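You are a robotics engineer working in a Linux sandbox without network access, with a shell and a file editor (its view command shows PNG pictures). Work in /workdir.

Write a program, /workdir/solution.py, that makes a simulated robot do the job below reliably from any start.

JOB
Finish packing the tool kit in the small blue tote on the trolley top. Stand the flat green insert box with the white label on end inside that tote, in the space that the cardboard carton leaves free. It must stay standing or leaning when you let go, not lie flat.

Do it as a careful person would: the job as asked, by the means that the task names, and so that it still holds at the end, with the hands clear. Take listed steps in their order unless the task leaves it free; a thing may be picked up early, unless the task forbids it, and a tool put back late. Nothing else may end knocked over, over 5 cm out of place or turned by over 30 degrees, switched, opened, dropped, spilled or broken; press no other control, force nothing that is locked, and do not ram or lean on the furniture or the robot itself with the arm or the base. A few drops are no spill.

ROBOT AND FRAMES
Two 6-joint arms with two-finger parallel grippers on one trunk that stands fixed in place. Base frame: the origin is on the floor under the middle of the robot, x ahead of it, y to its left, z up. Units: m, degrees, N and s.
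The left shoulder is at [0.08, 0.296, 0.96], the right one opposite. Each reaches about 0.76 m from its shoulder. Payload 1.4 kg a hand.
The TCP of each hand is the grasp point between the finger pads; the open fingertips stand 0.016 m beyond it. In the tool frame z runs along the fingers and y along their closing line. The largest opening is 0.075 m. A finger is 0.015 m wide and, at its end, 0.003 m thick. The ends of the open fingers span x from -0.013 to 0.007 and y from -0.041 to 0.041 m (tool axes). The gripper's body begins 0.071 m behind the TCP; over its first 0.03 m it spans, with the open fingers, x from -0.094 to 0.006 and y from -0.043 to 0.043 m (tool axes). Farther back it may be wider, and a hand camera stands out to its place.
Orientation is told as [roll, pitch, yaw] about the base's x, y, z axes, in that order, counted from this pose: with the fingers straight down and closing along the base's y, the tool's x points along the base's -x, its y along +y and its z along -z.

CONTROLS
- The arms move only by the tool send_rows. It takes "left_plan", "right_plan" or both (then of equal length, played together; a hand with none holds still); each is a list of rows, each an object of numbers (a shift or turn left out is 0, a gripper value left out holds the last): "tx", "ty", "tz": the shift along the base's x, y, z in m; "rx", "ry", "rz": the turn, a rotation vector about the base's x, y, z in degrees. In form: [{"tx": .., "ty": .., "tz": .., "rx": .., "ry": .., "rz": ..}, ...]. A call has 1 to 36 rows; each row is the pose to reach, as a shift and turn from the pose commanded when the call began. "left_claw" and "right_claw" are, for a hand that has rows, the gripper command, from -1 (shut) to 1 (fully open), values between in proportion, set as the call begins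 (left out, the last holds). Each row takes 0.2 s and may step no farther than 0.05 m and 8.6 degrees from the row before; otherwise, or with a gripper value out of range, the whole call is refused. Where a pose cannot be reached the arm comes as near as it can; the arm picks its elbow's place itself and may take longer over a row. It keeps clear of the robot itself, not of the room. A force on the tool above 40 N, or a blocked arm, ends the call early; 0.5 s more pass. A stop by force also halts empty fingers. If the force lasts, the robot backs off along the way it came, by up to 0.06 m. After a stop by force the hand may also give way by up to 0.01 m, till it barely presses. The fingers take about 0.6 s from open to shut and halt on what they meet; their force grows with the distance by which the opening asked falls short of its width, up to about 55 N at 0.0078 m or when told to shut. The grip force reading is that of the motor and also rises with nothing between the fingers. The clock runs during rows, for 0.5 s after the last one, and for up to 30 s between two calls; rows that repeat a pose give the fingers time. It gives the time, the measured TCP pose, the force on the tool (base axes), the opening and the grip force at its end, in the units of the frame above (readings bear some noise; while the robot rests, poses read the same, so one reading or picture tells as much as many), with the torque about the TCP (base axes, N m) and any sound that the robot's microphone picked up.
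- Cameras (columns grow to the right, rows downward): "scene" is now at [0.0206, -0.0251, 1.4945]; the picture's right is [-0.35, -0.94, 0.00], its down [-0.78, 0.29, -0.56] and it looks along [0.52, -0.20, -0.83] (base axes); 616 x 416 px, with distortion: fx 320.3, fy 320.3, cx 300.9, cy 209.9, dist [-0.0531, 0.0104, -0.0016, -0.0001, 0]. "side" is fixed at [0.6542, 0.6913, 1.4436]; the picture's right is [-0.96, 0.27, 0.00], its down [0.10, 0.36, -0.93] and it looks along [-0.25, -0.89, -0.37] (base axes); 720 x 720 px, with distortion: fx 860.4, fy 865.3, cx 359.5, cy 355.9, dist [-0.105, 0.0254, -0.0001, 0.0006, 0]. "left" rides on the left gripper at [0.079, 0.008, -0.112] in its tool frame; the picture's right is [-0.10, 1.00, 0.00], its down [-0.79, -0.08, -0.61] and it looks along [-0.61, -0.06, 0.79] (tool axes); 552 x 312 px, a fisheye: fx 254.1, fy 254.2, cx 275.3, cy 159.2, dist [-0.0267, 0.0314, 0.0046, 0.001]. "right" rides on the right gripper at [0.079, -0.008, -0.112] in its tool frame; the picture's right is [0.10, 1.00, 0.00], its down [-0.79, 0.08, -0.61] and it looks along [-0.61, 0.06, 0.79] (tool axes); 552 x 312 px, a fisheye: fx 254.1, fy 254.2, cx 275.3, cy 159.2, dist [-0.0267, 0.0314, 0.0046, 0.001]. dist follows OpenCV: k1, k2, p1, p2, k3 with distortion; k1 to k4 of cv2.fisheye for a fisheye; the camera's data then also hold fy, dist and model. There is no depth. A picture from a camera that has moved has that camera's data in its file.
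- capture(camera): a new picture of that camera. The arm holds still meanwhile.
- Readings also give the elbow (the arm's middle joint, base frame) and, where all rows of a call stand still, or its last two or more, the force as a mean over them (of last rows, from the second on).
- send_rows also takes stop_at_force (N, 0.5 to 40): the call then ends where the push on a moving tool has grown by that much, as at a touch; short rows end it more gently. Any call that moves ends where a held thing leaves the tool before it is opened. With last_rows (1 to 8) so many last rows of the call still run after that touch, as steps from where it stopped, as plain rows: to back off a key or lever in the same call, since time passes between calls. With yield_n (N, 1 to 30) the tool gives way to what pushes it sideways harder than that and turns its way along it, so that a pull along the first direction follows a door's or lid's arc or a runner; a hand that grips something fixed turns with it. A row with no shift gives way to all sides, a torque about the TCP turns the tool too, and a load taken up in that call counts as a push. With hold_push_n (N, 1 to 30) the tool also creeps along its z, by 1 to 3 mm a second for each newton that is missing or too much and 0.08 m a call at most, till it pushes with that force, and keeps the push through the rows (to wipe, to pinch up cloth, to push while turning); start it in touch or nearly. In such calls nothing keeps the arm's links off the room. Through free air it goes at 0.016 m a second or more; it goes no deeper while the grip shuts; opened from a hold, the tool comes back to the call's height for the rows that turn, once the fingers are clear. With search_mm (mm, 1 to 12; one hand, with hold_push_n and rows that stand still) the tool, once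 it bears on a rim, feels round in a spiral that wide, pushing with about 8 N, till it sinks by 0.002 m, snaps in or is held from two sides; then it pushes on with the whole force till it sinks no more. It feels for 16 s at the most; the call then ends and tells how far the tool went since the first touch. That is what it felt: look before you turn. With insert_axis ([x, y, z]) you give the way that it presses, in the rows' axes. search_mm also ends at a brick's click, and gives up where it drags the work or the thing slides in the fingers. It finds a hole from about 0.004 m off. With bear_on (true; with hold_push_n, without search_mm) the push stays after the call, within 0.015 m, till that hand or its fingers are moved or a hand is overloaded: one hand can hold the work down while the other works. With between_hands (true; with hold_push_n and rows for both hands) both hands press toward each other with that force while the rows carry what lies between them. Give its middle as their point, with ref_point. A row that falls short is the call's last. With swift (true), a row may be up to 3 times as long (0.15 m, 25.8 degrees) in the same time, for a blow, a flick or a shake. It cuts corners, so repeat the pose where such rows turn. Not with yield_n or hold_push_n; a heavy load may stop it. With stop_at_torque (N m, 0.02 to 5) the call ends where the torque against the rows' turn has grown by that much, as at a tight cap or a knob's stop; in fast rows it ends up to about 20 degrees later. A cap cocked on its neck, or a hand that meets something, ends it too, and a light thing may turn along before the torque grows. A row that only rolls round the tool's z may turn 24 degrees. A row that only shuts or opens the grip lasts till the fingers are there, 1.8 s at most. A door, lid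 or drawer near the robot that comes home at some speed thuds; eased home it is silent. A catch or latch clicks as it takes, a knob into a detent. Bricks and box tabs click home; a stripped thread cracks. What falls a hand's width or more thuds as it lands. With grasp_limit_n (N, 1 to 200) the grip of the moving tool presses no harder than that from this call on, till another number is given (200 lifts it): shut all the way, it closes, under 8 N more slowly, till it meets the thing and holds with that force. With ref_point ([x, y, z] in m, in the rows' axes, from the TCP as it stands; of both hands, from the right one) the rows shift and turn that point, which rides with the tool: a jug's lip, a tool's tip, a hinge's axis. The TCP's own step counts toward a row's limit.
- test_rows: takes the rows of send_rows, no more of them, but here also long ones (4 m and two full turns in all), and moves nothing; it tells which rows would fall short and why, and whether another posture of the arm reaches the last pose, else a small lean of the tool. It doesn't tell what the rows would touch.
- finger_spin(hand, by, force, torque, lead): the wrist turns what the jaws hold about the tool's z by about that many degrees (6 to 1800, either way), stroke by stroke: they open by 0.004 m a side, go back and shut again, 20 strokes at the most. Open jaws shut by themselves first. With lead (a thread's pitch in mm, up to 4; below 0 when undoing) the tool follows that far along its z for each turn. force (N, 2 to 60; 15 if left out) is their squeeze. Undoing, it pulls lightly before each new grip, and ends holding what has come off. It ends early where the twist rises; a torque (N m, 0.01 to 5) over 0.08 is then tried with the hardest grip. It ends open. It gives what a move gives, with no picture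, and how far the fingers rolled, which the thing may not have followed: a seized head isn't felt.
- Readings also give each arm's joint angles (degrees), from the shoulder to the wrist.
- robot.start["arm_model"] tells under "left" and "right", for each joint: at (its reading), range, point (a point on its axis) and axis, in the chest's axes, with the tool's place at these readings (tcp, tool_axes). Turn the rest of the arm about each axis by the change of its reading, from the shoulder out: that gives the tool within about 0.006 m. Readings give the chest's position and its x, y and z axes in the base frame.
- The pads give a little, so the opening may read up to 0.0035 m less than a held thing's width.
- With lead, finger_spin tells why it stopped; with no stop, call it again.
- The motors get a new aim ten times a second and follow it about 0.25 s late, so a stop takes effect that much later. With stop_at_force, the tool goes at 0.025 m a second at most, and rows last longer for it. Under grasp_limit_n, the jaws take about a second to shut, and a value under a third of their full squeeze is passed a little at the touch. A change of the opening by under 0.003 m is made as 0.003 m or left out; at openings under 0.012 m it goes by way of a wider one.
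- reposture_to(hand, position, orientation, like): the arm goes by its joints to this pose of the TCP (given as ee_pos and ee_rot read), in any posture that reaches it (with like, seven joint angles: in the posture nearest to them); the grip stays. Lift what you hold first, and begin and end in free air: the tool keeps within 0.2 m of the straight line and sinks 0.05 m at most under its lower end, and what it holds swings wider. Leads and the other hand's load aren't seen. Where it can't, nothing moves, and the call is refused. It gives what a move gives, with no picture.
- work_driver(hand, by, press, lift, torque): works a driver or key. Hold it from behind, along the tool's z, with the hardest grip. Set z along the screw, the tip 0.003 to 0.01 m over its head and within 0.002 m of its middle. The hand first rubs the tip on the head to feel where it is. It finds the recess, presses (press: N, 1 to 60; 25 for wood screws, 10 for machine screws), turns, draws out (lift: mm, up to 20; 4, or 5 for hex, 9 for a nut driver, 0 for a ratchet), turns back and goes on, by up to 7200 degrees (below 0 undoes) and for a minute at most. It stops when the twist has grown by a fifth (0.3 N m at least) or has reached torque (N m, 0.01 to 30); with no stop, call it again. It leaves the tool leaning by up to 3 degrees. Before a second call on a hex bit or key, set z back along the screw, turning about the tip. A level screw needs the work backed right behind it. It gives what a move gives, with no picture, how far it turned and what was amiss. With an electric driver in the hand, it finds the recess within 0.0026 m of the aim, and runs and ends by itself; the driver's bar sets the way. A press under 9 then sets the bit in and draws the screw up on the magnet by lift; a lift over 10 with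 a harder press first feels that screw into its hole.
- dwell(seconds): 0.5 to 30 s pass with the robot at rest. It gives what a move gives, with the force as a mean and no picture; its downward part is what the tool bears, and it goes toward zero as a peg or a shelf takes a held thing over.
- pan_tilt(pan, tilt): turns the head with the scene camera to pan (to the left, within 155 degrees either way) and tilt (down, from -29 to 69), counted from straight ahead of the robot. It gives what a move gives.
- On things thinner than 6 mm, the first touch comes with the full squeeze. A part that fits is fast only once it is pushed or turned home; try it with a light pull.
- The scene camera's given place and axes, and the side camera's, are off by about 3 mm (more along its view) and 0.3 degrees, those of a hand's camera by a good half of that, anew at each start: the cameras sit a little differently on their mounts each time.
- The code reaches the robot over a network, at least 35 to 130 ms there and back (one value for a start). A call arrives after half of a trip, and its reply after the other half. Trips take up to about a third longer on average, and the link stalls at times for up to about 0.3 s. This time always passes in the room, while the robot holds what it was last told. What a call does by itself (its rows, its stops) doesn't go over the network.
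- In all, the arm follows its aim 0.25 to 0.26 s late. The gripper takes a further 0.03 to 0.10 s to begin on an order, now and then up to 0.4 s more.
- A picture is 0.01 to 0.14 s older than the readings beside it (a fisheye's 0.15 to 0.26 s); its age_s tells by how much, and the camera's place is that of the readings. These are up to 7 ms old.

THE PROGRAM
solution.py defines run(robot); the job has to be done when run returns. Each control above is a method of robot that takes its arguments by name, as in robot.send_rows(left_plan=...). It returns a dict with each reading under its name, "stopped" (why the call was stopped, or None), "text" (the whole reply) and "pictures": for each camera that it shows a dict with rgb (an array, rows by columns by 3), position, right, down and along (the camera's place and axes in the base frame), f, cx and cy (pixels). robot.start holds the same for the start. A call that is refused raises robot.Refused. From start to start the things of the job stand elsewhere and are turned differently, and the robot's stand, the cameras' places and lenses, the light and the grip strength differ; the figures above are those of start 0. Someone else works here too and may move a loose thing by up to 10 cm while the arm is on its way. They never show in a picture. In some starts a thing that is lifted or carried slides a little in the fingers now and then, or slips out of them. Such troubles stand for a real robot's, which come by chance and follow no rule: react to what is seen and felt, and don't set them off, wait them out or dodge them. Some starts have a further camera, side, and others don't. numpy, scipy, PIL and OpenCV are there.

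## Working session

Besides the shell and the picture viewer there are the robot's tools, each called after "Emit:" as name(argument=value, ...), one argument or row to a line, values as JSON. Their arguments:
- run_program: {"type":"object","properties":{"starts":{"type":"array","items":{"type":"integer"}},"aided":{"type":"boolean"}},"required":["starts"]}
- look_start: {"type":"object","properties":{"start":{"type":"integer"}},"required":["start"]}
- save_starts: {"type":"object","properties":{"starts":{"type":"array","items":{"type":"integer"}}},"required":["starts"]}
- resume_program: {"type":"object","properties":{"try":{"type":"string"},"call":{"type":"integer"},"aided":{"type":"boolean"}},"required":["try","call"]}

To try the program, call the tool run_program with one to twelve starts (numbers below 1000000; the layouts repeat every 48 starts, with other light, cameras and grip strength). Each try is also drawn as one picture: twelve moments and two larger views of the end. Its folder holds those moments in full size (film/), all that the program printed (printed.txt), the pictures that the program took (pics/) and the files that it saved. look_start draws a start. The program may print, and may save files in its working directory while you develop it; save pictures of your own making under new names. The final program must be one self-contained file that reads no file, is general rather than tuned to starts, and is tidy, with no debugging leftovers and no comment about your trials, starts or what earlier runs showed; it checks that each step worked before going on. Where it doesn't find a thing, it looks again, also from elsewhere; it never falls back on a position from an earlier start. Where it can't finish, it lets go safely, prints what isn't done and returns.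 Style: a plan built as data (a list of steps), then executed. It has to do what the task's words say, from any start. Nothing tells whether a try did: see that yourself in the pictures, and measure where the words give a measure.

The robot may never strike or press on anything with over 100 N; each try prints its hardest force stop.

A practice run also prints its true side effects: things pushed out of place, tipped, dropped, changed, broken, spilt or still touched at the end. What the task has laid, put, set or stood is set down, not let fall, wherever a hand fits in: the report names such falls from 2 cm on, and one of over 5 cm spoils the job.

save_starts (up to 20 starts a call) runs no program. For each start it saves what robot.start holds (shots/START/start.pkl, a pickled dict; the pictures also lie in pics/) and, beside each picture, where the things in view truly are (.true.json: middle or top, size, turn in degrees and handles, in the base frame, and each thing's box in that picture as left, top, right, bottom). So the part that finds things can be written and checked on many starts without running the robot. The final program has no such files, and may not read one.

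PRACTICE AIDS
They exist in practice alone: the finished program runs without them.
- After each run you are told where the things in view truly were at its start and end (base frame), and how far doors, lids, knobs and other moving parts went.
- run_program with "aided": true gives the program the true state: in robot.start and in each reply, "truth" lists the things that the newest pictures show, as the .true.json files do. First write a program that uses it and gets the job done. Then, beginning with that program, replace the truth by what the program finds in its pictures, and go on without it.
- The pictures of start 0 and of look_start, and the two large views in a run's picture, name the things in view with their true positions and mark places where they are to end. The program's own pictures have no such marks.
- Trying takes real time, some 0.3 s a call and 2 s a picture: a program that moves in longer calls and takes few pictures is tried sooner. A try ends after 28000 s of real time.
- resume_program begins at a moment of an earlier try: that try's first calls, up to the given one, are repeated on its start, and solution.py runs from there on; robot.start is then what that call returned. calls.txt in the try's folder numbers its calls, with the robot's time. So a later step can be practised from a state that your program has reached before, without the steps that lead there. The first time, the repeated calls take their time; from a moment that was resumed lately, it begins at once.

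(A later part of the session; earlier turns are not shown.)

```bash
cd /workdir && ls && cat mk.sh && wc -l src/*.py && cat src/a_head.py src/b_vision.py
```

```text
dev.py
exp.py
exp0.npy
lg.py
lib0.py
lst.py
mk.sh
mkexp.py
mont.py
nt.sh
pics
runs
shots
solution.py
src
start0
t1.py
t2.py
t3.py
t4.py
t5.py
t6.py
t7.py
t8.py
cd /workdir; cat src/a_head.py src/b_vision.py src/c_arm.py src/d_plan.py src/e_steps.py src/z_dev.py > solution.py; python -c "exec(open('solution.py').read())"
   82 src/a_head.py
  279 src/b_vision.py
  208 src/c_arm.py
  168 src/d_plan.py
  264 src/e_steps.py
   37 src/z_dev.py
   43 src/z_exp.py
   11 src/z_tmp.py
 1092 total
"""Stand the insert box on end in the tote, leaning on a wall beside the carton.

The right hand takes the lying box across its width near one end, tips it
upright, sets its foot on the tote's floor and lets it lean on the wall. A box
that lies where this grip is out of reach is first raked nearer or set down
again at a better place. Each round looks, builds a list of steps and runs it.

Poses are 4 x 4 matrices in the base frame. Units are metres and degrees.
"""
from collections import namedtuple
from itertools import product

import cv2
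import numpy as np
from scipy.spatial.transform import Rotation

# The work place. The box's frame has x along it and z out of its label.
TOP = 0.900
BOX = np.array([0.096, 0.040, 0.013])
LID = np.array([0.094, 0.038, 0.0055])
TOTE = np.array([0.200, 0.140, 0.100])
RIM = np.array([0.208, 0.148, 0.008])
TOTE_INSIDE = np.array([0.194, 0.134])
TOTE_FLOOR = TOP + 0.005
CARTON_HEIGHT = 0.040


# ---------------------------------------------------------------- geometry

def turn(axis, angle):
    """Poses that turn about one axis; angle may be an array."""
    a = np.radians(angle)
    i, j = {"x": (1, 2), "y": (2, 0), "z": (0, 1)}[axis]
    pose = np.tile(np.eye(4), np.shape(a) + (1, 1))
    pose[..., i, i] = pose[..., j, j] = np.cos(a)
    pose[..., j, i] = np.sin(a)
    pose[..., i, j] = -np.sin(a)
    return pose


def shift(x=0.0, y=0.0, z=0.0):
    """Poses that only shift; the arguments may be arrays."""
    offset = np.stack(np.broadcast_arrays(x, y, z), axis=-1)
    pose = np.tile(np.eye(4), offset.shape[:-1] + (1, 1))
    pose[..., :3, 3] = offset
    return pose


def place(pose, points):
    """Points given in a frame (or in many), told in its parent frame."""
    return points @ np.swapaxes(pose[..., :3, :3], -1, -2) + pose[..., None, :3, 3]


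def nudged(pose, change):
    """The pose shifted by change[:3] and turned on the spot by change[3:]."""
    new = pose.copy()
    new[:3, :3] = Rotation.from_rotvec(change[3:], degrees=True).as_matrix() @ pose[:3, :3]
    new[:3, 3] += change[:3]
    return new


def difference(pose, origin):
    """The change that nudges origin onto pose."""
    spin = Rotation.from_matrix(pose[:3, :3] @ origin[:3, :3].T).as_rotvec(degrees=True)
    return np.r_[pose[:3, 3] - origin[:3, 3], spin]


def heading(pose):
    return np.degrees(np.arctan2(pose[1, 0], pose[0, 0]))


def grid(*ranges):
    """All combinations of the ranges, as one array for each of them."""
    return np.array(list(product(*ranges)), float).T


def cuboid(size, centre=(0, 0, 0)):
    """The four lower and the four upper corners."""
    ring = [(-1, -1), (1, -1), (1, 1), (-1, 1)]
    return np.array([(x, y, z) for z in (-1, 1) for x, y in ring]) * np.divide(size, 2) + centre


# ------------------------------------------------------------------ vision

FACES = [(3, 2, 1, 0), (4, 5, 6, 7), (0, 1, 5, 4), (1, 2, 6, 5), (2, 3, 7, 6), (3, 0, 4, 7)]
LID_CORNERS = cuboid(LID, (0, 0, (BOX[2] - LID[2]) / 2))
TOTE_CORNERS = np.r_[cuboid(TOTE + (0.002, 0.002, 0), (0, 0, TOTE[2] / 2))[:4],
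                     cuboid(RIM, (0, 0, TOTE[2] - RIM[2] / 2))[4:]]
CELL = 0.002
WORK_AREA = (0.15, 1.10, -0.65, 0.55)
LID_POINTS = np.stack(np.broadcast_arrays(*np.mgrid[-0.045:0.045:113j, -0.017:0.017:43j], BOX[2] / 2), -1)
PROBES = np.diag([2e-4] * 3 + [0.2] * 3)
ON_THE_TOP = (0.05, 0.05, 0.0002, 0.05, 0.05, 20)


def project(picture, points):
    """Pixel places of points in the base frame; NaN for those out of sight."""
    axes = np.array([picture["right"], picture["down"], picture["along"]])
    x, y, z = np.moveaxis((points - np.asarray(picture["position"])) @ axes.T, -1, 0)
    k = picture["dist"]
    radius = np.hypot(x, y) + 1e-9
    angle = np.arctan2(radius, z)
    if picture["model"] == "fisheye":
        scale = angle * np.polyval([k[3], k[2], k[1], k[0], 1], angle ** 2) / radius
        u, v = x * scale, y * scale
    else:
        a, b = x / np.maximum(z, 1e-3), y / np.maximum(z, 1e-3)
        r2 = a * a + b * b
        scale = np.polyval([k[4], k[1], k[0], 1], r2)
        u = a * scale + 2 * k[2] * a * b + k[3] * (r2 + 2 * a * a)
        v = b * scale + k[2] * (r2 + 2 * b * b) + 2 * k[3] * a * b
    pixels = np.stack([picture["f"] * u + picture["cx"], picture["fy"] * v + picture["cy"]], -1)
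    return np.where((angle < 1.05)[..., None], pixels, np.nan)


def sample(image, pixels):
    """The image's values at an array of pixel places; NaN outside it."""
    at = np.nan_to_num(pixels, nan=-9).astype(np.float32)
    return cv2.remap(np.float32(image), at[..., 0], at[..., 1], cv2.INTER_LINEAR,
                     borderValue=(np.nan,) * 3)


def top_view(picture, height, area=WORK_AREA):
    """The points of a level plane and the colours that the picture shows there."""
    x, y = np.meshgrid(np.arange(*area[:2], CELL), np.arange(*area[2:], CELL), indexing="ij")
    points = np.stack([x, y, np.full_like(x, height)], -1)
    return points, sample(picture["rgb"], project(picture, points))


def tints(colours):
    """Red and blue against green as log ratios, which a shadow leaves alone."""
    logs = np.log(np.float32(colours) + 8)
    return logs[..., 0] - logs[..., 1], logs[..., 2] - logs[..., 1]


def is_blue(colours):
    red, blue = tints(colours)
    return (blue > 0.35) & (red < -0.2)


def is_mat(colours):
    red, blue = tints(colours)
    return (red < -0.25) & (blue < 0.1) & (colours[..., 1] > 25)


def is_card(colours):
    red, blue = tints(colours)
    return (red > 0.05) & (blue < -0.2) & (colours[..., 0] > 50)


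def paleness(colours, mat_red):
    """1 on the label and the clear lid, 0 on the mat, the tote and the hand."""
    red, blue = tints(colours)
    neutral = np.clip((red + 0.42) / 0.2, 0, 1) * (red < 0.25) * (np.abs(blue) < 0.35)
    bright = np.clip((colours[..., 0] / mat_red - 0.9) / 0.8, 0, 1)
    return np.nan_to_num(neutral * bright)


def blobs(mask):
    """The connected patches of a mask, largest first."""
    mask = cv2.morphologyEx(np.uint8(mask), cv2.MORPH_OPEN, np.ones((3, 3), np.uint8))
    _, labels, stats, _ = cv2.connectedComponentsWithStats(mask)
    return [labels == k + 1 for k in np.argsort(-stats[1:, cv2.CC_STAT_AREA])[:4]]


def outline(corners, pose, eye):
    """Points along the edges that bound a body seen from eye, and their directions."""
    at = place(pose, corners)
    edges = set()
    for face in FACES:
        a, b, c = at[list(face[:3])]
        if np.cross(b - a, c - b) @ (eye - a) > 0:
            edges ^= {frozenset(pair) for pair in zip(face, face[1:] + face[:1])}
    points, ways = [], []
    for a, b in (corners[sorted(edge)] for edge in edges or [(4, 5)]):
        length = np.linalg.norm(b - a)
        if length > 0.02:
            points.append(a + np.linspace(0.1, 0.9, 10 + int(length / 0.01))[:, None] * (b - a))
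            ways.append(np.tile((b - a) / length, (len(points[-1]), 1)))
    return np.concatenate(points), np.concatenate(ways)


def improve(change, misses, spread, weigh):
    """One Gauss-Newton step on the change of a pose, held back by its spread."""
    miss = misses(change)
    slope = np.stack([(miss - misses(change + probe)) / probe.sum() for probe in PROBES], 1)
    known = np.isfinite(slope).all(1)
    slope, miss, weight = slope[known], miss[known], weigh(miss)[known]
    stiffness = np.array(spread) ** -2.0
    return change + np.linalg.solve(slope.T * weight @ slope + np.diag(stiffness),
                                    slope.T @ (weight * miss) - change * stiffness)


def fit_outline(picture, image, corners, guess, spread, reach):
    """Fit a body to the edges of an image that is brighter on it than round it.

    spread tells how far each of the six coordinates may stray from the guess,
    and reach how many pixels off the edges may be. Returns the pose and the
    share of the outline that lies on an edge.
    """
    image = cv2.GaussianBlur(np.float32(image), (0, 0), 0.7)
    change = np.zeros(6)
    for span in np.geomspace(reach, 2, 6):
        pose = nudged(guess, change)
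        points, ways = outline(corners, pose, np.asarray(picture["position"]))
        pixels = project(picture, place(pose, points))
        along = project(picture, place(pose, points + 1e-3 * ways)) - pixels
        along /= np.linalg.norm(along, axis=1, keepdims=True)
        out = along[:, ::-1] * (1, -1)
        middle = project(picture, place(pose, corners).mean(0))
        out *= np.sign(np.sum(out * (pixels - middle), 1, keepdims=True))
        steps = np.arange(-span - 0.5, span + 0.6, 0.25)
        rays = pixels[:, None] + steps[:, None] * out[:, None]
        profile = sum(sample(image, rays + k * along[:, None]) for k in (-1, 0, 1)) / 3
        drop = np.nan_to_num(profile[:, :-4] - profile[:, 4:])
        peak = np.argmax(drop * np.exp(-0.5 * (steps[2:-2] / span) ** 2), 1)
        peak = np.clip(peak, 1, drop.shape[1] - 2)
        before, strength, after = (drop[np.arange(len(peak)), peak + k] for k in (-1, 0, 1))
        between = 0.125 * (before - after) / np.minimum(before + after - 2 * strength, -1e-6)
        seen = strength > 4
        edge = (pixels + (steps[2 + peak] + np.clip(between, -0.25, 0.25))[:, None] * out)[seen]

        def misses(trial):
            pixels = project(picture, place(nudged(guess, trial), points[seen]))
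            return np.sum((edge - pixels) * out[seen], 1)

        trust = np.minimum(strength[seen] / 12, 1)
        for _ in range(4):
            change = improve(change, misses, spread, lambda miss: trust / (1 + (4 * miss / span) ** 2))
    in_sight = np.isfinite(profile[:, len(steps) // 2]).sum()
    return nudged(guess, change), np.sum(np.abs(misses(change)) < 1) / max(in_sight, 0.3 * len(points))


def find_top(picture):
    """The outline of the trolley's green top, or None."""
    points, colours = top_view(picture, TOP)
    mat = is_mat(colours) & (colours[..., 1] > 0.62 * np.nanmedian(colours[is_mat(colours), 1]))
    found = blobs(cv2.erode(np.uint8(mat), np.ones((5, 5), np.uint8)))
    if not found or found[0].sum() * CELL ** 2 < 0.1:
        return None
    return cv2.convexHull(np.float32(points[found[0], :2]))[:, 0]


def fit_tote(picture, guess, spread, reach):
    """The tote's pose near a guess and the share of its outline that was found."""
    return fit_outline(picture, np.float32(picture["rgb"]) @ (0, -1, 1), TOTE_CORNERS, guess, spread, reach)


def find_tote(picture):
    """The pose of the middle of the tote's foot, with x along it, or None."""
    points, colours = top_view(picture, TOP + TOTE[2])
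    for blob in blobs(is_blue(colours)):
        seen = np.float32(points[blob, :2])
        if not 0.015 < len(seen) * CELL ** 2 < 0.09:
            continue
        hull = cv2.convexHull(seen)[:, 0]
        ways = turn("z", np.arange(0, 360, 7.5))[:, :2, 0]
        eye = np.asarray(picture["position"])
        squeeze = (eye[2] - TOP - TOTE[2]) / (eye[2] - TOP - TOTE_CORNERS[:, 2:])
        best = None
        for yaw in range(0, 180, 3):
            pose = shift(*hull.mean(0), TOP) @ turn("z", yaw)
            for _ in range(3):
                drawn = eye[:2] + (place(pose, TOTE_CORNERS)[:, :2] - eye[:2]) * squeeze
                gaps = (hull @ ways.T).max(0) - (drawn @ ways.T).max(0)
                pose[:2, 3] += 2 * gaps @ ways / len(ways)
            if best is None or np.abs(gaps).mean() < best[0]:
                best = np.abs(gaps).mean(), pose
        pose, share = fit_tote(picture, best[1], ON_THE_TOP, 7)
        if share > 0.6:
            return pose
    return None


def find_carton(picture, tote):
    """The stretch of the tote's length that the carton takes up, or None."""
    x, y = np.meshgrid(*(np.arange(-half, half, CELL) for half in TOTE_INSIDE / 2), indexing="ij")
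    inside = np.stack([x, y, np.full_like(x, TOTE_FLOOR - TOP + CARTON_HEIGHT)], -1)
    found = blobs(is_card(sample(picture["rgb"], project(picture, place(tote, inside)))))
    if not found or found[0].sum() * CELL ** 2 < 0.0004:
        return None
    return x[found[0]].min(), x[found[0]].max()


def find_clutter(picture, top):
    """Poses and half sizes of the dark things on the top."""
    points, colours = top_view(picture, TOP + 0.02)
    red, blue = tints(colours)
    dark = (np.abs(red) < 0.2) & (np.abs(blue) < 0.3) & (colours[..., 1] < np.median(colours[is_mat(colours), 1]))
    on_top = cv2.fillConvexPoly(np.zeros(dark.shape, np.uint8), np.int32((top - points[0, 0, :2]) / CELL)[:, ::-1], 1)
    found = [blob for blob in blobs(dark & cv2.erode(on_top, np.ones((15, 15)))) if blob.sum() * CELL ** 2 > 0.004]
    return [(shift(*middle, TOP) @ turn("z", yaw), np.r_[np.divide(size, 2), 0.05])
            for middle, size, yaw in (cv2.minAreaRect(np.float32(points[blob, :2])) for blob in found)]


def shows_label(picture, pose):
    """Whether the picture shows the pale lid on the upper half of a box at this pose."""
    colours = sample(picture["rgb"], project(picture, place(pose, LID_POINTS[60:100, 10:-10])))
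    return np.mean(paleness(colours, 20)) > 0.6


def match_box(picture, height, area):
    """Level poses at which the picture shows something like the box's pale top, best first."""
    points, colours = top_view(picture, height + BOX[2], area)
    mat = is_mat(colours)
    pale = np.float32(paleness(colours, max(np.median(colours[mat, 0]), 35) if mat.any() else 35))
    steps = np.arange(-34, 35) * CELL
    cells = np.stack(np.meshgrid(steps, steps, indexing="ij"), -1)
    yaws, scores = range(0, 180, 6), []
    for yaw in yaws:
        beyond = (np.abs(cells @ turn("z", yaw)[:2, :2]) - LID[:2] / 2).max(-1)
        core, ring = beyond < -0.002, (beyond > 0.004) & (beyond < 0.012)
        scores.append(cv2.filter2D(pale, -1, np.float32(core / core.sum() - ring / ring.sum())))
    best = np.max(scores, 0)
    while best.max() > 0.45:
        at = np.unravel_index(np.argmax(best), best.shape)
        yield shift(*points[at][:2], height + BOX[2] / 2) @ turn("z", yaws[np.argmax([s[at] for s in scores])])
        best[np.linalg.norm(points - points[at], axis=-1) < 0.05] = 0


def fit_box(picture, guess, spread, reach):
    """The box's pose near a guess and the share of its lid's outline that was found."""
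    return fit_outline(picture, picture["rgb"][..., ::2].min(-1), LID_CORNERS, guess, spread, reach)


def lid_view(picture, pose):
    """The lid's log brightness, straightened, for a box at this pose."""
    return np.log(sample(picture["rgb"][..., 1], project(picture, place(pose, LID_POINTS))) + 8)


def lettering(view, blur):
    """The detail of a lid's view at one scale, free of light and shade."""
    known = np.isfinite(view)
    fine, coarse = (cv2.GaussianBlur(np.nan_to_num(view), (0, 0), width)
                    / (cv2.GaussianBlur(np.float32(known), (0, 0), width) + 1e-6) for width in (blur, 3 * blur))
    detail = np.where(known, fine - coarse, np.nan).ravel()
    return detail / np.sqrt(np.nansum(detail ** 2) / (known.sum() + 1) + 1e-6)


def track_label(picture, label, guess, spread):
    """The box's pose at which an earlier view of its lid fits the picture, and their likeness."""
    change = np.zeros(6)
    for blur in (4, 2, 1):
        model = lettering(label, blur)

        def misses(trial):
            return model - lettering(lid_view(picture, nudged(guess, trial)), blur)

        for _ in range(6):
            change = improve(change, misses, spread, lambda miss: 0.2 / blur ** 2 / (1 + (2 * miss) ** 2))
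    miss = misses(change)
    miss = miss[np.isfinite(miss)]
    return nudged(guess, change), 1 - np.mean(miss ** 2) / 2 if len(miss) > 0.4 * label.size else 0


def seen_from(picture, frame):
    """The same picture with its camera told in another frame."""
    axes = {name: np.asarray(picture[name]) @ frame[:3, :3] for name in ("right", "down", "along")}
    return {**picture, **axes, "position": (picture["position"] - frame[:3, 3]) @ frame[:3, :3]}
```

```bash
cd /workdir && cat src/c_arm.py src/d_plan.py
```

```text
# ------------------------------------------------------ the arm and its room

BASE = np.array([0.06, -0.30, 0.96])
SHOULDER_OUT = 0.02
LINKS = np.array([0.264, 0.2523, 0.074])
ELBOW_BEND = 13.76
WRIST = np.array([-0.044, 0.0, -0.1663])
JOINT_RANGE = np.array([[-148, -88, 2, -88, 2, -118], [173, 118, 175, 88, 178, 118]])
TIP = 0.016
FULL_OPENING = 0.075
BOX_POINTS = grid(np.linspace(-0.5, 0.5, 9), (-0.5, 0.5), (-0.5, 0.5)).T * BOX


def arm_chain(joints):
    """Tool poses, places of the elbow and the two wrist joints, and the wrist's frames."""
    swing, shoulder, elbow, pitch, side, roll = np.moveaxis(joints, -1, 0)
    slopes = np.radians(np.stack([shoulder, shoulder + elbow - ELBOW_BEND, shoulder + elbow + pitch], -1))
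    out, up = np.cumsum(LINKS * np.sin(slopes), -1), np.cumsum(LINKS * np.cos(slopes), -1)
    knots = BASE + place(turn("z", swing), np.stack([SHOULDER_OUT + out, 0 * out, up], -1))
    wrist = turn("z", swing) @ turn("y", shoulder + elbow + pitch)
    wrist[..., :3, 3] = knots[..., 2, :]
    return wrist @ turn("x", side - 90) @ turn("z", roll) @ shift(*-WRIST), knots, wrist


def solve_arm(poses):
    """Joint angles for tool poses, and the ease of each: below 0 it is out of reach."""
    x, y, z = np.moveaxis(place(poses, WRIST[None])[..., 0, :] - BASE, -1, 0)
    swing = np.degrees(np.arctan2(y, x))
    m = turn("z", -swing) @ poses
    pitch = np.arctan2(m[..., 0, 2], m[..., 2, 2]) % (2 * np.pi)
    side = np.arcsin(np.clip(-m[..., 1, 2], -1, 1))
    roll = np.arctan2(m[..., 1, 0], m[..., 1, 1])
    upper, fore, stub = LINKS
    out, up = np.hypot(x, y) - SHOULDER_OUT - stub * np.sin(pitch), z - stub * np.cos(pitch)
    span = np.hypot(out, up)
    bend = np.arccos(np.clip((span ** 2 - upper ** 2 - fore ** 2) / (2 * upper * fore), -1, 1))
    shoulder = np.degrees(np.arctan2(out, up) - np.arctan2(fore * np.sin(bend), upper + fore * np.cos(bend)))
    elbow = np.degrees(bend) + ELBOW_BEND
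    joints = np.stack([swing, shoulder, elbow, np.degrees(pitch) - shoulder - elbow,
                       np.degrees(side) + 90, np.degrees(roll)], -1)
    to_stops = np.minimum(joints - JOINT_RANGE[0], JOINT_RANGE[1] - joints).min(-1)
    return joints, np.minimum(upper + fore - span, 0.002 * to_stops)


def hand_balls(opening):
    """Balls (x, y, z, radius; tool frame) that cover the hand, the four at its tips first."""
    half = opening / 2
    wide = max(0.045, half + 0.026)
    tip = [(-0.009, 0.002, TIP), (0.007, 0.002, TIP), (0.007, 0.005, 0.006), (-0.016, 0.004, 0.007), (-0.022, 0.005, 0)]
    balls = [[(x, s * (half + y), z, 0) for x, y, z in tip for s in (-1, 1)]]
    for s in (-1, 1):
        balls += [np.linspace((0.007, s * (half + 0.009), -0.008, 0), (0.007, s * wide, -0.06, 0), 5),
                  np.linspace((-0.031, s * (half + 0.007), -0.011, 0), (-0.05, s * (half + 0.012), -0.033, 0), 3),
                  np.linspace((-0.07, s * (half + 0.015), -0.044, 0), (-0.095, s * wide, -0.055, 0), 3)]
        balls += [np.linspace((0.008, s * wide, z, 0), (-0.097, s * wide, z, 0), 8) for z in (-0.058, -0.08)]
    balls += [np.linspace((x, -0.03, -0.072, 0.01), (x, 0.03, -0.072, 0.01), 4) for x in (-0.002, -0.088)]
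    balls += [np.linspace((-0.044, 0, -0.1, 0.033), (-0.044, 0, -0.17, 0.033), 4),
              np.linspace((-0.01, -0.004, -0.112, 0.008), (0.07, -0.008, -0.122, 0.008), 8),
              [(0.084, -0.008, -0.122, 0.021), (-0.088, 0, -0.105, 0.02)]]
    return np.concatenate(balls)


def outside(points, half):
    """Signed distance of points from a rectangle or cuboid round the origin."""
    beyond = np.abs(points) - half
    return np.linalg.norm(np.maximum(beyond, 0), axis=-1) + np.minimum(beyond.max(-1), 0)


class Room(namedtuple("Room", "top tote carton clutter")):
    """The top's outline, the tote's pose, the carton's stretch in it and other things."""

    def on_top(self, point):
        """How far inside the edge of the top a point lies."""
        return cv2.pointPolygonTest(self.top, (float(point[0]), float(point[1])), True)

    def distance(self, points):
        """Distance of points from all that stands on or beside the top."""
        local = place(np.linalg.inv(self.tote), points)
        wall = np.maximum(outside(local[..., :2], RIM[:2] / 2), -outside(local[..., :2], TOTE_INSIDE / 2))
        above = local[..., 2] - TOTE[2]
        gaps = [np.where((wall > 0) & (above > 0), np.hypot(wall, above), np.maximum(wall, above)),
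                outside(local - (np.mean(self.carton), 0, 0),
                        (np.ptp(self.carton) / 2, 0.035, TOTE_FLOOR - TOP + CARTON_HEIGHT)),
                points[..., 1] - self.top[:, 1].min() + 0.025]
        gaps += [outside(place(np.linalg.inv(pose), points), half) for pose, half in self.clutter]
        return np.min(gaps, axis=0)

    def box_gap(self, poses):
        """For poses of the box, its distance from the other things."""
        return self.distance(place(poses, BOX_POINTS)).min(-1)

    def clearance(self, joints, opening, grip=None):
        """The least gap round the arm and the box in its grip; fingertips may touch the top."""
        tool, knots, wrist = arm_chain(joints)
        balls = hand_balls(opening)
        if grip is not None:
            balls = np.r_[balls, np.c_[place(np.linalg.inv(grip), BOX_POINTS), np.zeros(len(BOX_POINTS))]]
        share = np.linspace(0, 1, 5)[:, None]
        forearm = knots[..., 1:2, :] * (1 - share) + knots[..., :1, :] * share
        motor = place(wrist, np.array([(-0.045, 0, 0), (-0.07, 0, 0)]))
        points = np.concatenate([place(tool, balls[:, :3]), forearm, motor], -2)
        radii = np.r_[balls[:, 3], 0.05, 0.035, 0.035, 0.04, 0.06, 0.04, 0.04]
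        height = points[..., 2] - TOP
        height[..., np.flatnonzero(np.linalg.norm(balls[:, :3], axis=1) < 0.075)] += 0.03
        return (np.minimum(self.distance(points), height) - radii).min(-1)

    def leeway(self, poses, opening):
        """For tool poses, the lesser of the clearance and the (scaled) ease of reach."""
        joints, ease = solve_arm(poses)
        ease, within = np.array(0.7 * ease), ease > 0
        ease[within] = np.minimum(ease[within], self.clearance(joints[within], opening))
        return ease


def claw(opening):
    return 2 * opening / FULL_OPENING - 1


class Trouble(Exception):
    """A step did not work."""


class Hand:
    """The right arm, moved by rows, with its newest reading."""

    def __init__(self, robot):
        self.robot = robot
        self.reading = robot.start

    @property
    def pose(self):
        roll, pitch, yaw = self.reading["right_ee_rot"]
        return shift(*self.reading["right_ee_pos"]) @ turn("z", yaw) @ turn("y", pitch) @ turn("x", roll) @ turn("y", 180)

    @property
    def joints(self):
        return np.delete(self.reading["right_joint angles"], 2)

    @property
    def opening(self):
        return self.reading["right_gripper_width"]

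    def follow(self, poses, **options):
        """Run through the poses; tells whether that went without a stop."""
        origin = self.pose
        for first in range(0, len(poses), 36):
            part = poses[first:first + 36]
            rows = [dict(zip(("tx", "ty", "tz", "rx", "ry", "rz"), difference(pose, origin).tolist()))
                    for pose in part]
            self.reading = self.robot.send_rows(right_plan=rows, **options)
            if self.reading["stopped"]:
                return False
            origin = part[-1]
        return True

    def glide(self, goal, stride=0.015, **options):
        """Go to a pose along a straight line."""
        start = self.pose
        change = difference(goal, start)
        count = int(max(np.linalg.norm(change[:3]) / stride, np.linalg.norm(change[3:]) / 5)) + 1
        return self.follow([nudged(start, change * k / count) for k in range(1, count + 1)], **options)

    def settle(self, goal, tolerance=0.0015, stride=0.015):
        """Go to a pose and make up for the joints' sag and friction."""
        for _ in range(5):
            if not self.glide(goal, stride):
                raise Trouble(self.reading["stopped"])
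            miss = difference(goal, self.pose)
            if np.linalg.norm(miss[:3]) < tolerance and np.linalg.norm(miss[3:]) < 1.5:
                return
        if np.linalg.norm(miss[:3]) > tolerance + 0.006:
            raise Trouble("the hand does not get to its place")

    def travel(self, room, joints, grip=None, **options):
        """Go to a set of joint angles, clear of what stands in the room."""
        if not self.follow(route(room, self.joints, joints, self.opening, grip), **options):
            raise Trouble(self.reading["stopped"])

    def jaws(self, opening, **options):
        self.follow([self.pose] * 4, right_claw=claw(opening), **options)

    def look(self, camera):
        return self.robot.capture(camera=camera)["pictures"][camera]


def route(room, start, goal, opening, grip=None):
    """Tool poses from one set of joint angles to another, arching over what is in the way."""
    t = np.linspace(0, 1, 121)[:, None]
    blend, arch = t * t * (3 - 2 * t), np.sin(np.pi * t)
    best = -np.inf, None
    for lift in (0, 8, 16, 24, 34):
        joints = start + (goal - start) * blend - lift * arch * (0, 1, 0, 0, 0, 0)
        gaps = room.clearance(joints, opening, grip) if room else np.ones(len(t))
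        wanted = np.minimum(0.035, np.minimum(gaps[0] + 0.1 * t[:, 0], gaps[-1] + 0.1 * (1 - t[:, 0])))
        if (gaps - wanted).min() > best[0]:
            best = (gaps - wanted).min(), joints, gaps.min() - min(0.005, gaps[0], gaps[-1])
        if best[0] > -0.004:
            break
    if best[2] < -0.002:
        raise Trouble("no free way for the arm")
    poses = arm_chain(best[1])[0]
    moves = np.array([difference(b, a) for a, b in zip(poses, poses[1:])])
    effort = np.maximum(np.linalg.norm(moves[:, :3], axis=1) / 0.032, np.linalg.norm(moves[:, 3:], axis=1) / 6.5)
    effort = np.r_[0, np.cumsum(effort + 0.03)]
    marks = np.linspace(0, effort[-1], int(effort[-1]) + 2)[1:]
    return arm_chain(np.stack([np.interp(marks, effort, angles) for angles in best[1].T], -1))[0]


# ------------------------------------------------------- choosing the moves

GRIP_OPENING = 0.062
RELEASE_OPENING = 0.054
END_GRIP = 0.031
LOOK_FROM = 0.05
FOOT = shift(-BOX[0] / 2, 0, -BOX[2] / 2)
WALLS = (0, 90, 180, 270)

Move = namedtuple("Move", "kind grip opening goal")
Stand = namedtuple("Stand", "wall above final resting leeway")


def grip_on_box(end=0.0, along=0.0, tilt=0.0, twist=0.0, roll=0.0, opening=GRIP_OPENING, height=0.001):
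    """Tool poses in the box's frame, with the lowest fingertip at height over the top.

    end turns the whole about the box's upright, along moves the fingers away
    from the middle and tilt points them toward the hand's camera.
    """
    attitude = turn("z", twist) @ turn("x", roll) @ turn("y", 180 + np.asarray(tilt)) @ shift(z=-TIP)
    lowest = place(attitude, hand_balls(opening)[:4, :3])[..., 2].min(-1)
    return turn("z", end) @ shift(along, 0, height - BOX[2] / 2 - lowest) @ attitude


def backed_off(pose, distance):
    """The tool drawn back from the top, between straight up and along its fingers."""
    way = np.array([0, 0, 1.0]) - pose[..., :3, 2]
    way *= distance / np.linalg.norm(way, axis=-1, keepdims=True)
    return shift(*np.moveaxis(way, -1, 0)) @ pose


def approach_leeway(room, poses, opening):
    return np.minimum(room.leeway(poses, opening), room.leeway(backed_off(poses, LOOK_FROM), opening))


def within_reach(goal, planned, pivot):
    """The goal, turned about a frame on the tool toward the planned attitude as far as the reach asks."""
    spin = difference(planned, goal) * (0, 0, 0, 1, 1, 1)
    poses = np.array([nudged(goal @ pivot, spin * share) for share in (0, 0.4, 0.7, 1)]) @ np.linalg.inv(pivot)
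    return poses[np.argmax(np.minimum(solve_arm(poses)[1], 0.006))]


def between(start, goal, count):
    """Poses on the straight way from start to goal, both included."""
    change = difference(goal, start)
    return np.array([nudged(start, change * share) for share in np.linspace(0, 1, count)])


def leaning_box(tote, wall, along, lean, foot_to_wall):
    """Poses of the box with its back to a wall of the tote and its top leaning that way."""
    depth = np.where(wall % 180 == 0, *TOTE_INSIDE) / 2
    foot = tote @ turn("z", wall) @ shift(depth - foot_to_wall, along, TOTE_FLOOR - TOP)
    return foot @ turn("y", lean - 90) @ np.linalg.inv(FOOT)


def choose_stand(room, grip, walls=WALLS, least=0.005):
    """Where a box in this grip is best stood, with the pose above it to start from, or None.

    It is let go past its tipping point, so that it sinks against the wall, and
    with its foot near enough to the wall not to slide away.
    """
    wall, along, lean, foot_to_wall = grid(walls, np.arange(-0.05, 0.051, 0.005),
                                           (11, 12.5, 14), (0.028, 0.031, 0.034))
    boxes = leaning_box(room.tote, wall, along, lean, foot_to_wall)
    length = place(np.linalg.inv(room.tote), boxes[:, :3, 3])[:, 0]
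    beside = np.maximum(room.carton[0] - length, length - room.carton[1]) - BOX[1] / 2
    leeway = np.minimum(room.leeway(boxes @ grip, RELEASE_OPENING), beside)
    merit = np.minimum(leeway, 0.01) + 0.05 * beside - 0.001 * np.abs(lean - 12.5) - 0.5 * foot_to_wall
    for k in [k for k in np.argsort(-merit) if leeway[k] > least][:4]:
        facing = room.tote @ turn("z", wall[k])
        facing[:3, 3] = (boxes[k] @ grip)[:3, 3]
        back, raised, swung = grid((0.015, 0.03, 0.045), (0, 7, 14), (0, -10, 10))
        starts = (facing @ shift(-back, 0, TOTE[2] + 0.02) @ turn("z", swung) @ turn("y", -raised)
                  @ np.linalg.inv(facing) @ boxes[k])
        ways = np.array([between(start, boxes[k], 12) for start in starts])
        gaps = np.minimum(room.leeway(ways @ grip, BOX[1]), room.box_gap(ways) + 0.012)
        ease = np.minimum(gaps, np.linspace(0.02, 0.01, 12)) - np.linspace(0.02, 0.01, 12)
        best = np.argmax(ease.min(1) - 0.02 * back - 1e-4 * (raised + np.abs(swung)))
        if gaps[best].min() > least:
            resting = leaning_box(room.tote, wall[k], along[k],
                                  np.degrees(np.arcsin(foot_to_wall[k] / BOX[0])), foot_to_wall[k])
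            return Stand(wall[k], starts[best], boxes[k], resting, min(gaps[best].min(), leeway[k]))
    return None


def upright_grips(room):
    """Grips near either end from which the box can be stood in the tote with reach to spare."""
    tilts, leeway = np.arange(10, 26, 3), 0
    for tote in (room.tote, shift(0.025) @ room.tote):
        stands = [choose_stand(room._replace(tote=tote), grip_on_box(0, END_GRIP, tilt)) for tilt in tilts]
        leeway += np.array([min(stand.leeway, 0.01) if stand else 0 for stand in stands])
    if leeway.max() <= 0:
        raise Trouble("no wall of the tote can be reached")
    end, tilt = grid((0, 180), tilts[leeway >= 0.93 * leeway.max()])
    return grip_on_box(end, END_GRIP, tilt)[np.argsort(np.abs(tilt - 19))]


def carrying_grips():
    """Grips for setting the box down elsewhere, the surest first."""
    end, along, tilt, twist, roll = grid((0, 180), (0, -0.018, -0.033, 0.018, 0.033), np.arange(-40, 21, 10),
                                         (0, -10, 10, -20, 20), (0, -6, 6))
    cost = 150 * np.abs(along) + 0.1 * np.abs(tilt + 10) + 0.4 * np.abs(twist) + 1.2 * np.abs(roll)
    return grip_on_box(end, along, tilt, twist, roll)[np.argsort(cost)]


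def lies_free(room, poses, gap):
    on_top = np.array([min(room.on_top(corner) for corner in corners) for corners in place(poses, cuboid(BOX)[:4])])
    return (on_top > 0.025) & (room.box_gap(poses) > gap)


def resting_places(room, box, grips):
    """Free places on the top where one of the grips is easy, the best and nearest first."""
    x, y, yaw = grid(np.arange(0.32, 0.58, 0.025), np.arange(-0.42, 0.0, 0.025), np.arange(0, 360, 15))
    places = shift(x, y, TOP + BOX[2] / 2) @ turn("z", yaw)
    places = places[lies_free(room, places, 0.035)]
    leeway = np.max([approach_leeway(room, places @ grip, GRIP_OPENING) for grip in grips], axis=0)
    cost = (-np.minimum(leeway, 0.032) + 0.03 * np.linalg.norm(places[:, :3, 3] - box[:3, 3], axis=1)
            - 0.003 * places[:, :3, 0] @ box[:3, 0])
    return places[[k for k in np.argsort(cost) if leeway[k] > 0.02]]


def choose_carry(room, box, final_grips):
    """A grip and a place to set the box down where a final grip is easy, or None."""
    places, grips = resting_places(room, box, final_grips), carrying_grips()
    here = approach_leeway(room, box @ grips, GRIP_OPENING)
    for wanted in (0.018, 0.009):
        for grip in grips[here > wanted][:40]:
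            fits = approach_leeway(room, places @ grip, GRIP_OPENING) > 0.015
            if fits.any():
                return Move("carry", grip, GRIP_OPENING, places[fits][0])
    return None


def choose_rake(room, box):
    """Fingertips behind one side of the box and how far to draw it, or None."""
    best = -np.inf, None
    for side in (0, 90, 180, 270):
        depth, opening = (BOX[0], 0.026) if side % 180 == 0 else (BOX[1], 0.045)
        tilt, twist, roll = grid(np.arange(-45, -4, 5), (0, -15, 15, -30, 30), (0, -8, 8))
        behind = depth / 2 + 0.02 + opening / 2 * np.abs(np.sin(np.radians(twist)))
        grips = grip_on_box(side, behind, tilt, twist, roll, opening, 0.003)
        here = approach_leeway(room, box @ grips, opening)
        for stroke in (0.04, 0.07, 0.10, 0.13):
            goal = box @ turn("z", side) @ shift(-stroke) @ turn("z", -side)
            if not lies_free(room, between(box, goal, 4)[1:], 0.012).all():
                break
            here = np.minimum(here, room.leeway(goal @ grips, opening))
            merit = np.minimum(here, 0.018) - 2e-4 * np.abs(twist) - 3e-4 * np.abs(roll) - 5e-5 * np.abs(tilt + 25)
            k = np.argmax(np.where(here > 0.004, merit, -np.inf))
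            after = approach_leeway(room, goal @ carrying_grips()[:300], GRIP_OPENING).max()
            score = merit[k] + min(after, 0.028) - 0.02 * stroke
            if here[k] > 0.004 and score > best[0]:
                best = score, Move("rake", grips[k], opening, goal)
    return best[1]


def choose_move(room, box):
    """Stand the box in the tote if it lies right for that, else bring it to lie better."""
    grips = upright_grips(room)
    leeway = approach_leeway(room, box @ grips, GRIP_OPENING)
    if leeway.max() > 0.012:
        return Move("stand", grips[np.argmax(np.minimum(leeway, 0.018))], GRIP_OPENING, None)
    move = choose_carry(room, box, grips) or choose_rake(room, box)
    if move is None:
        raise Trouble("the box lies out of reach")
    return move
```

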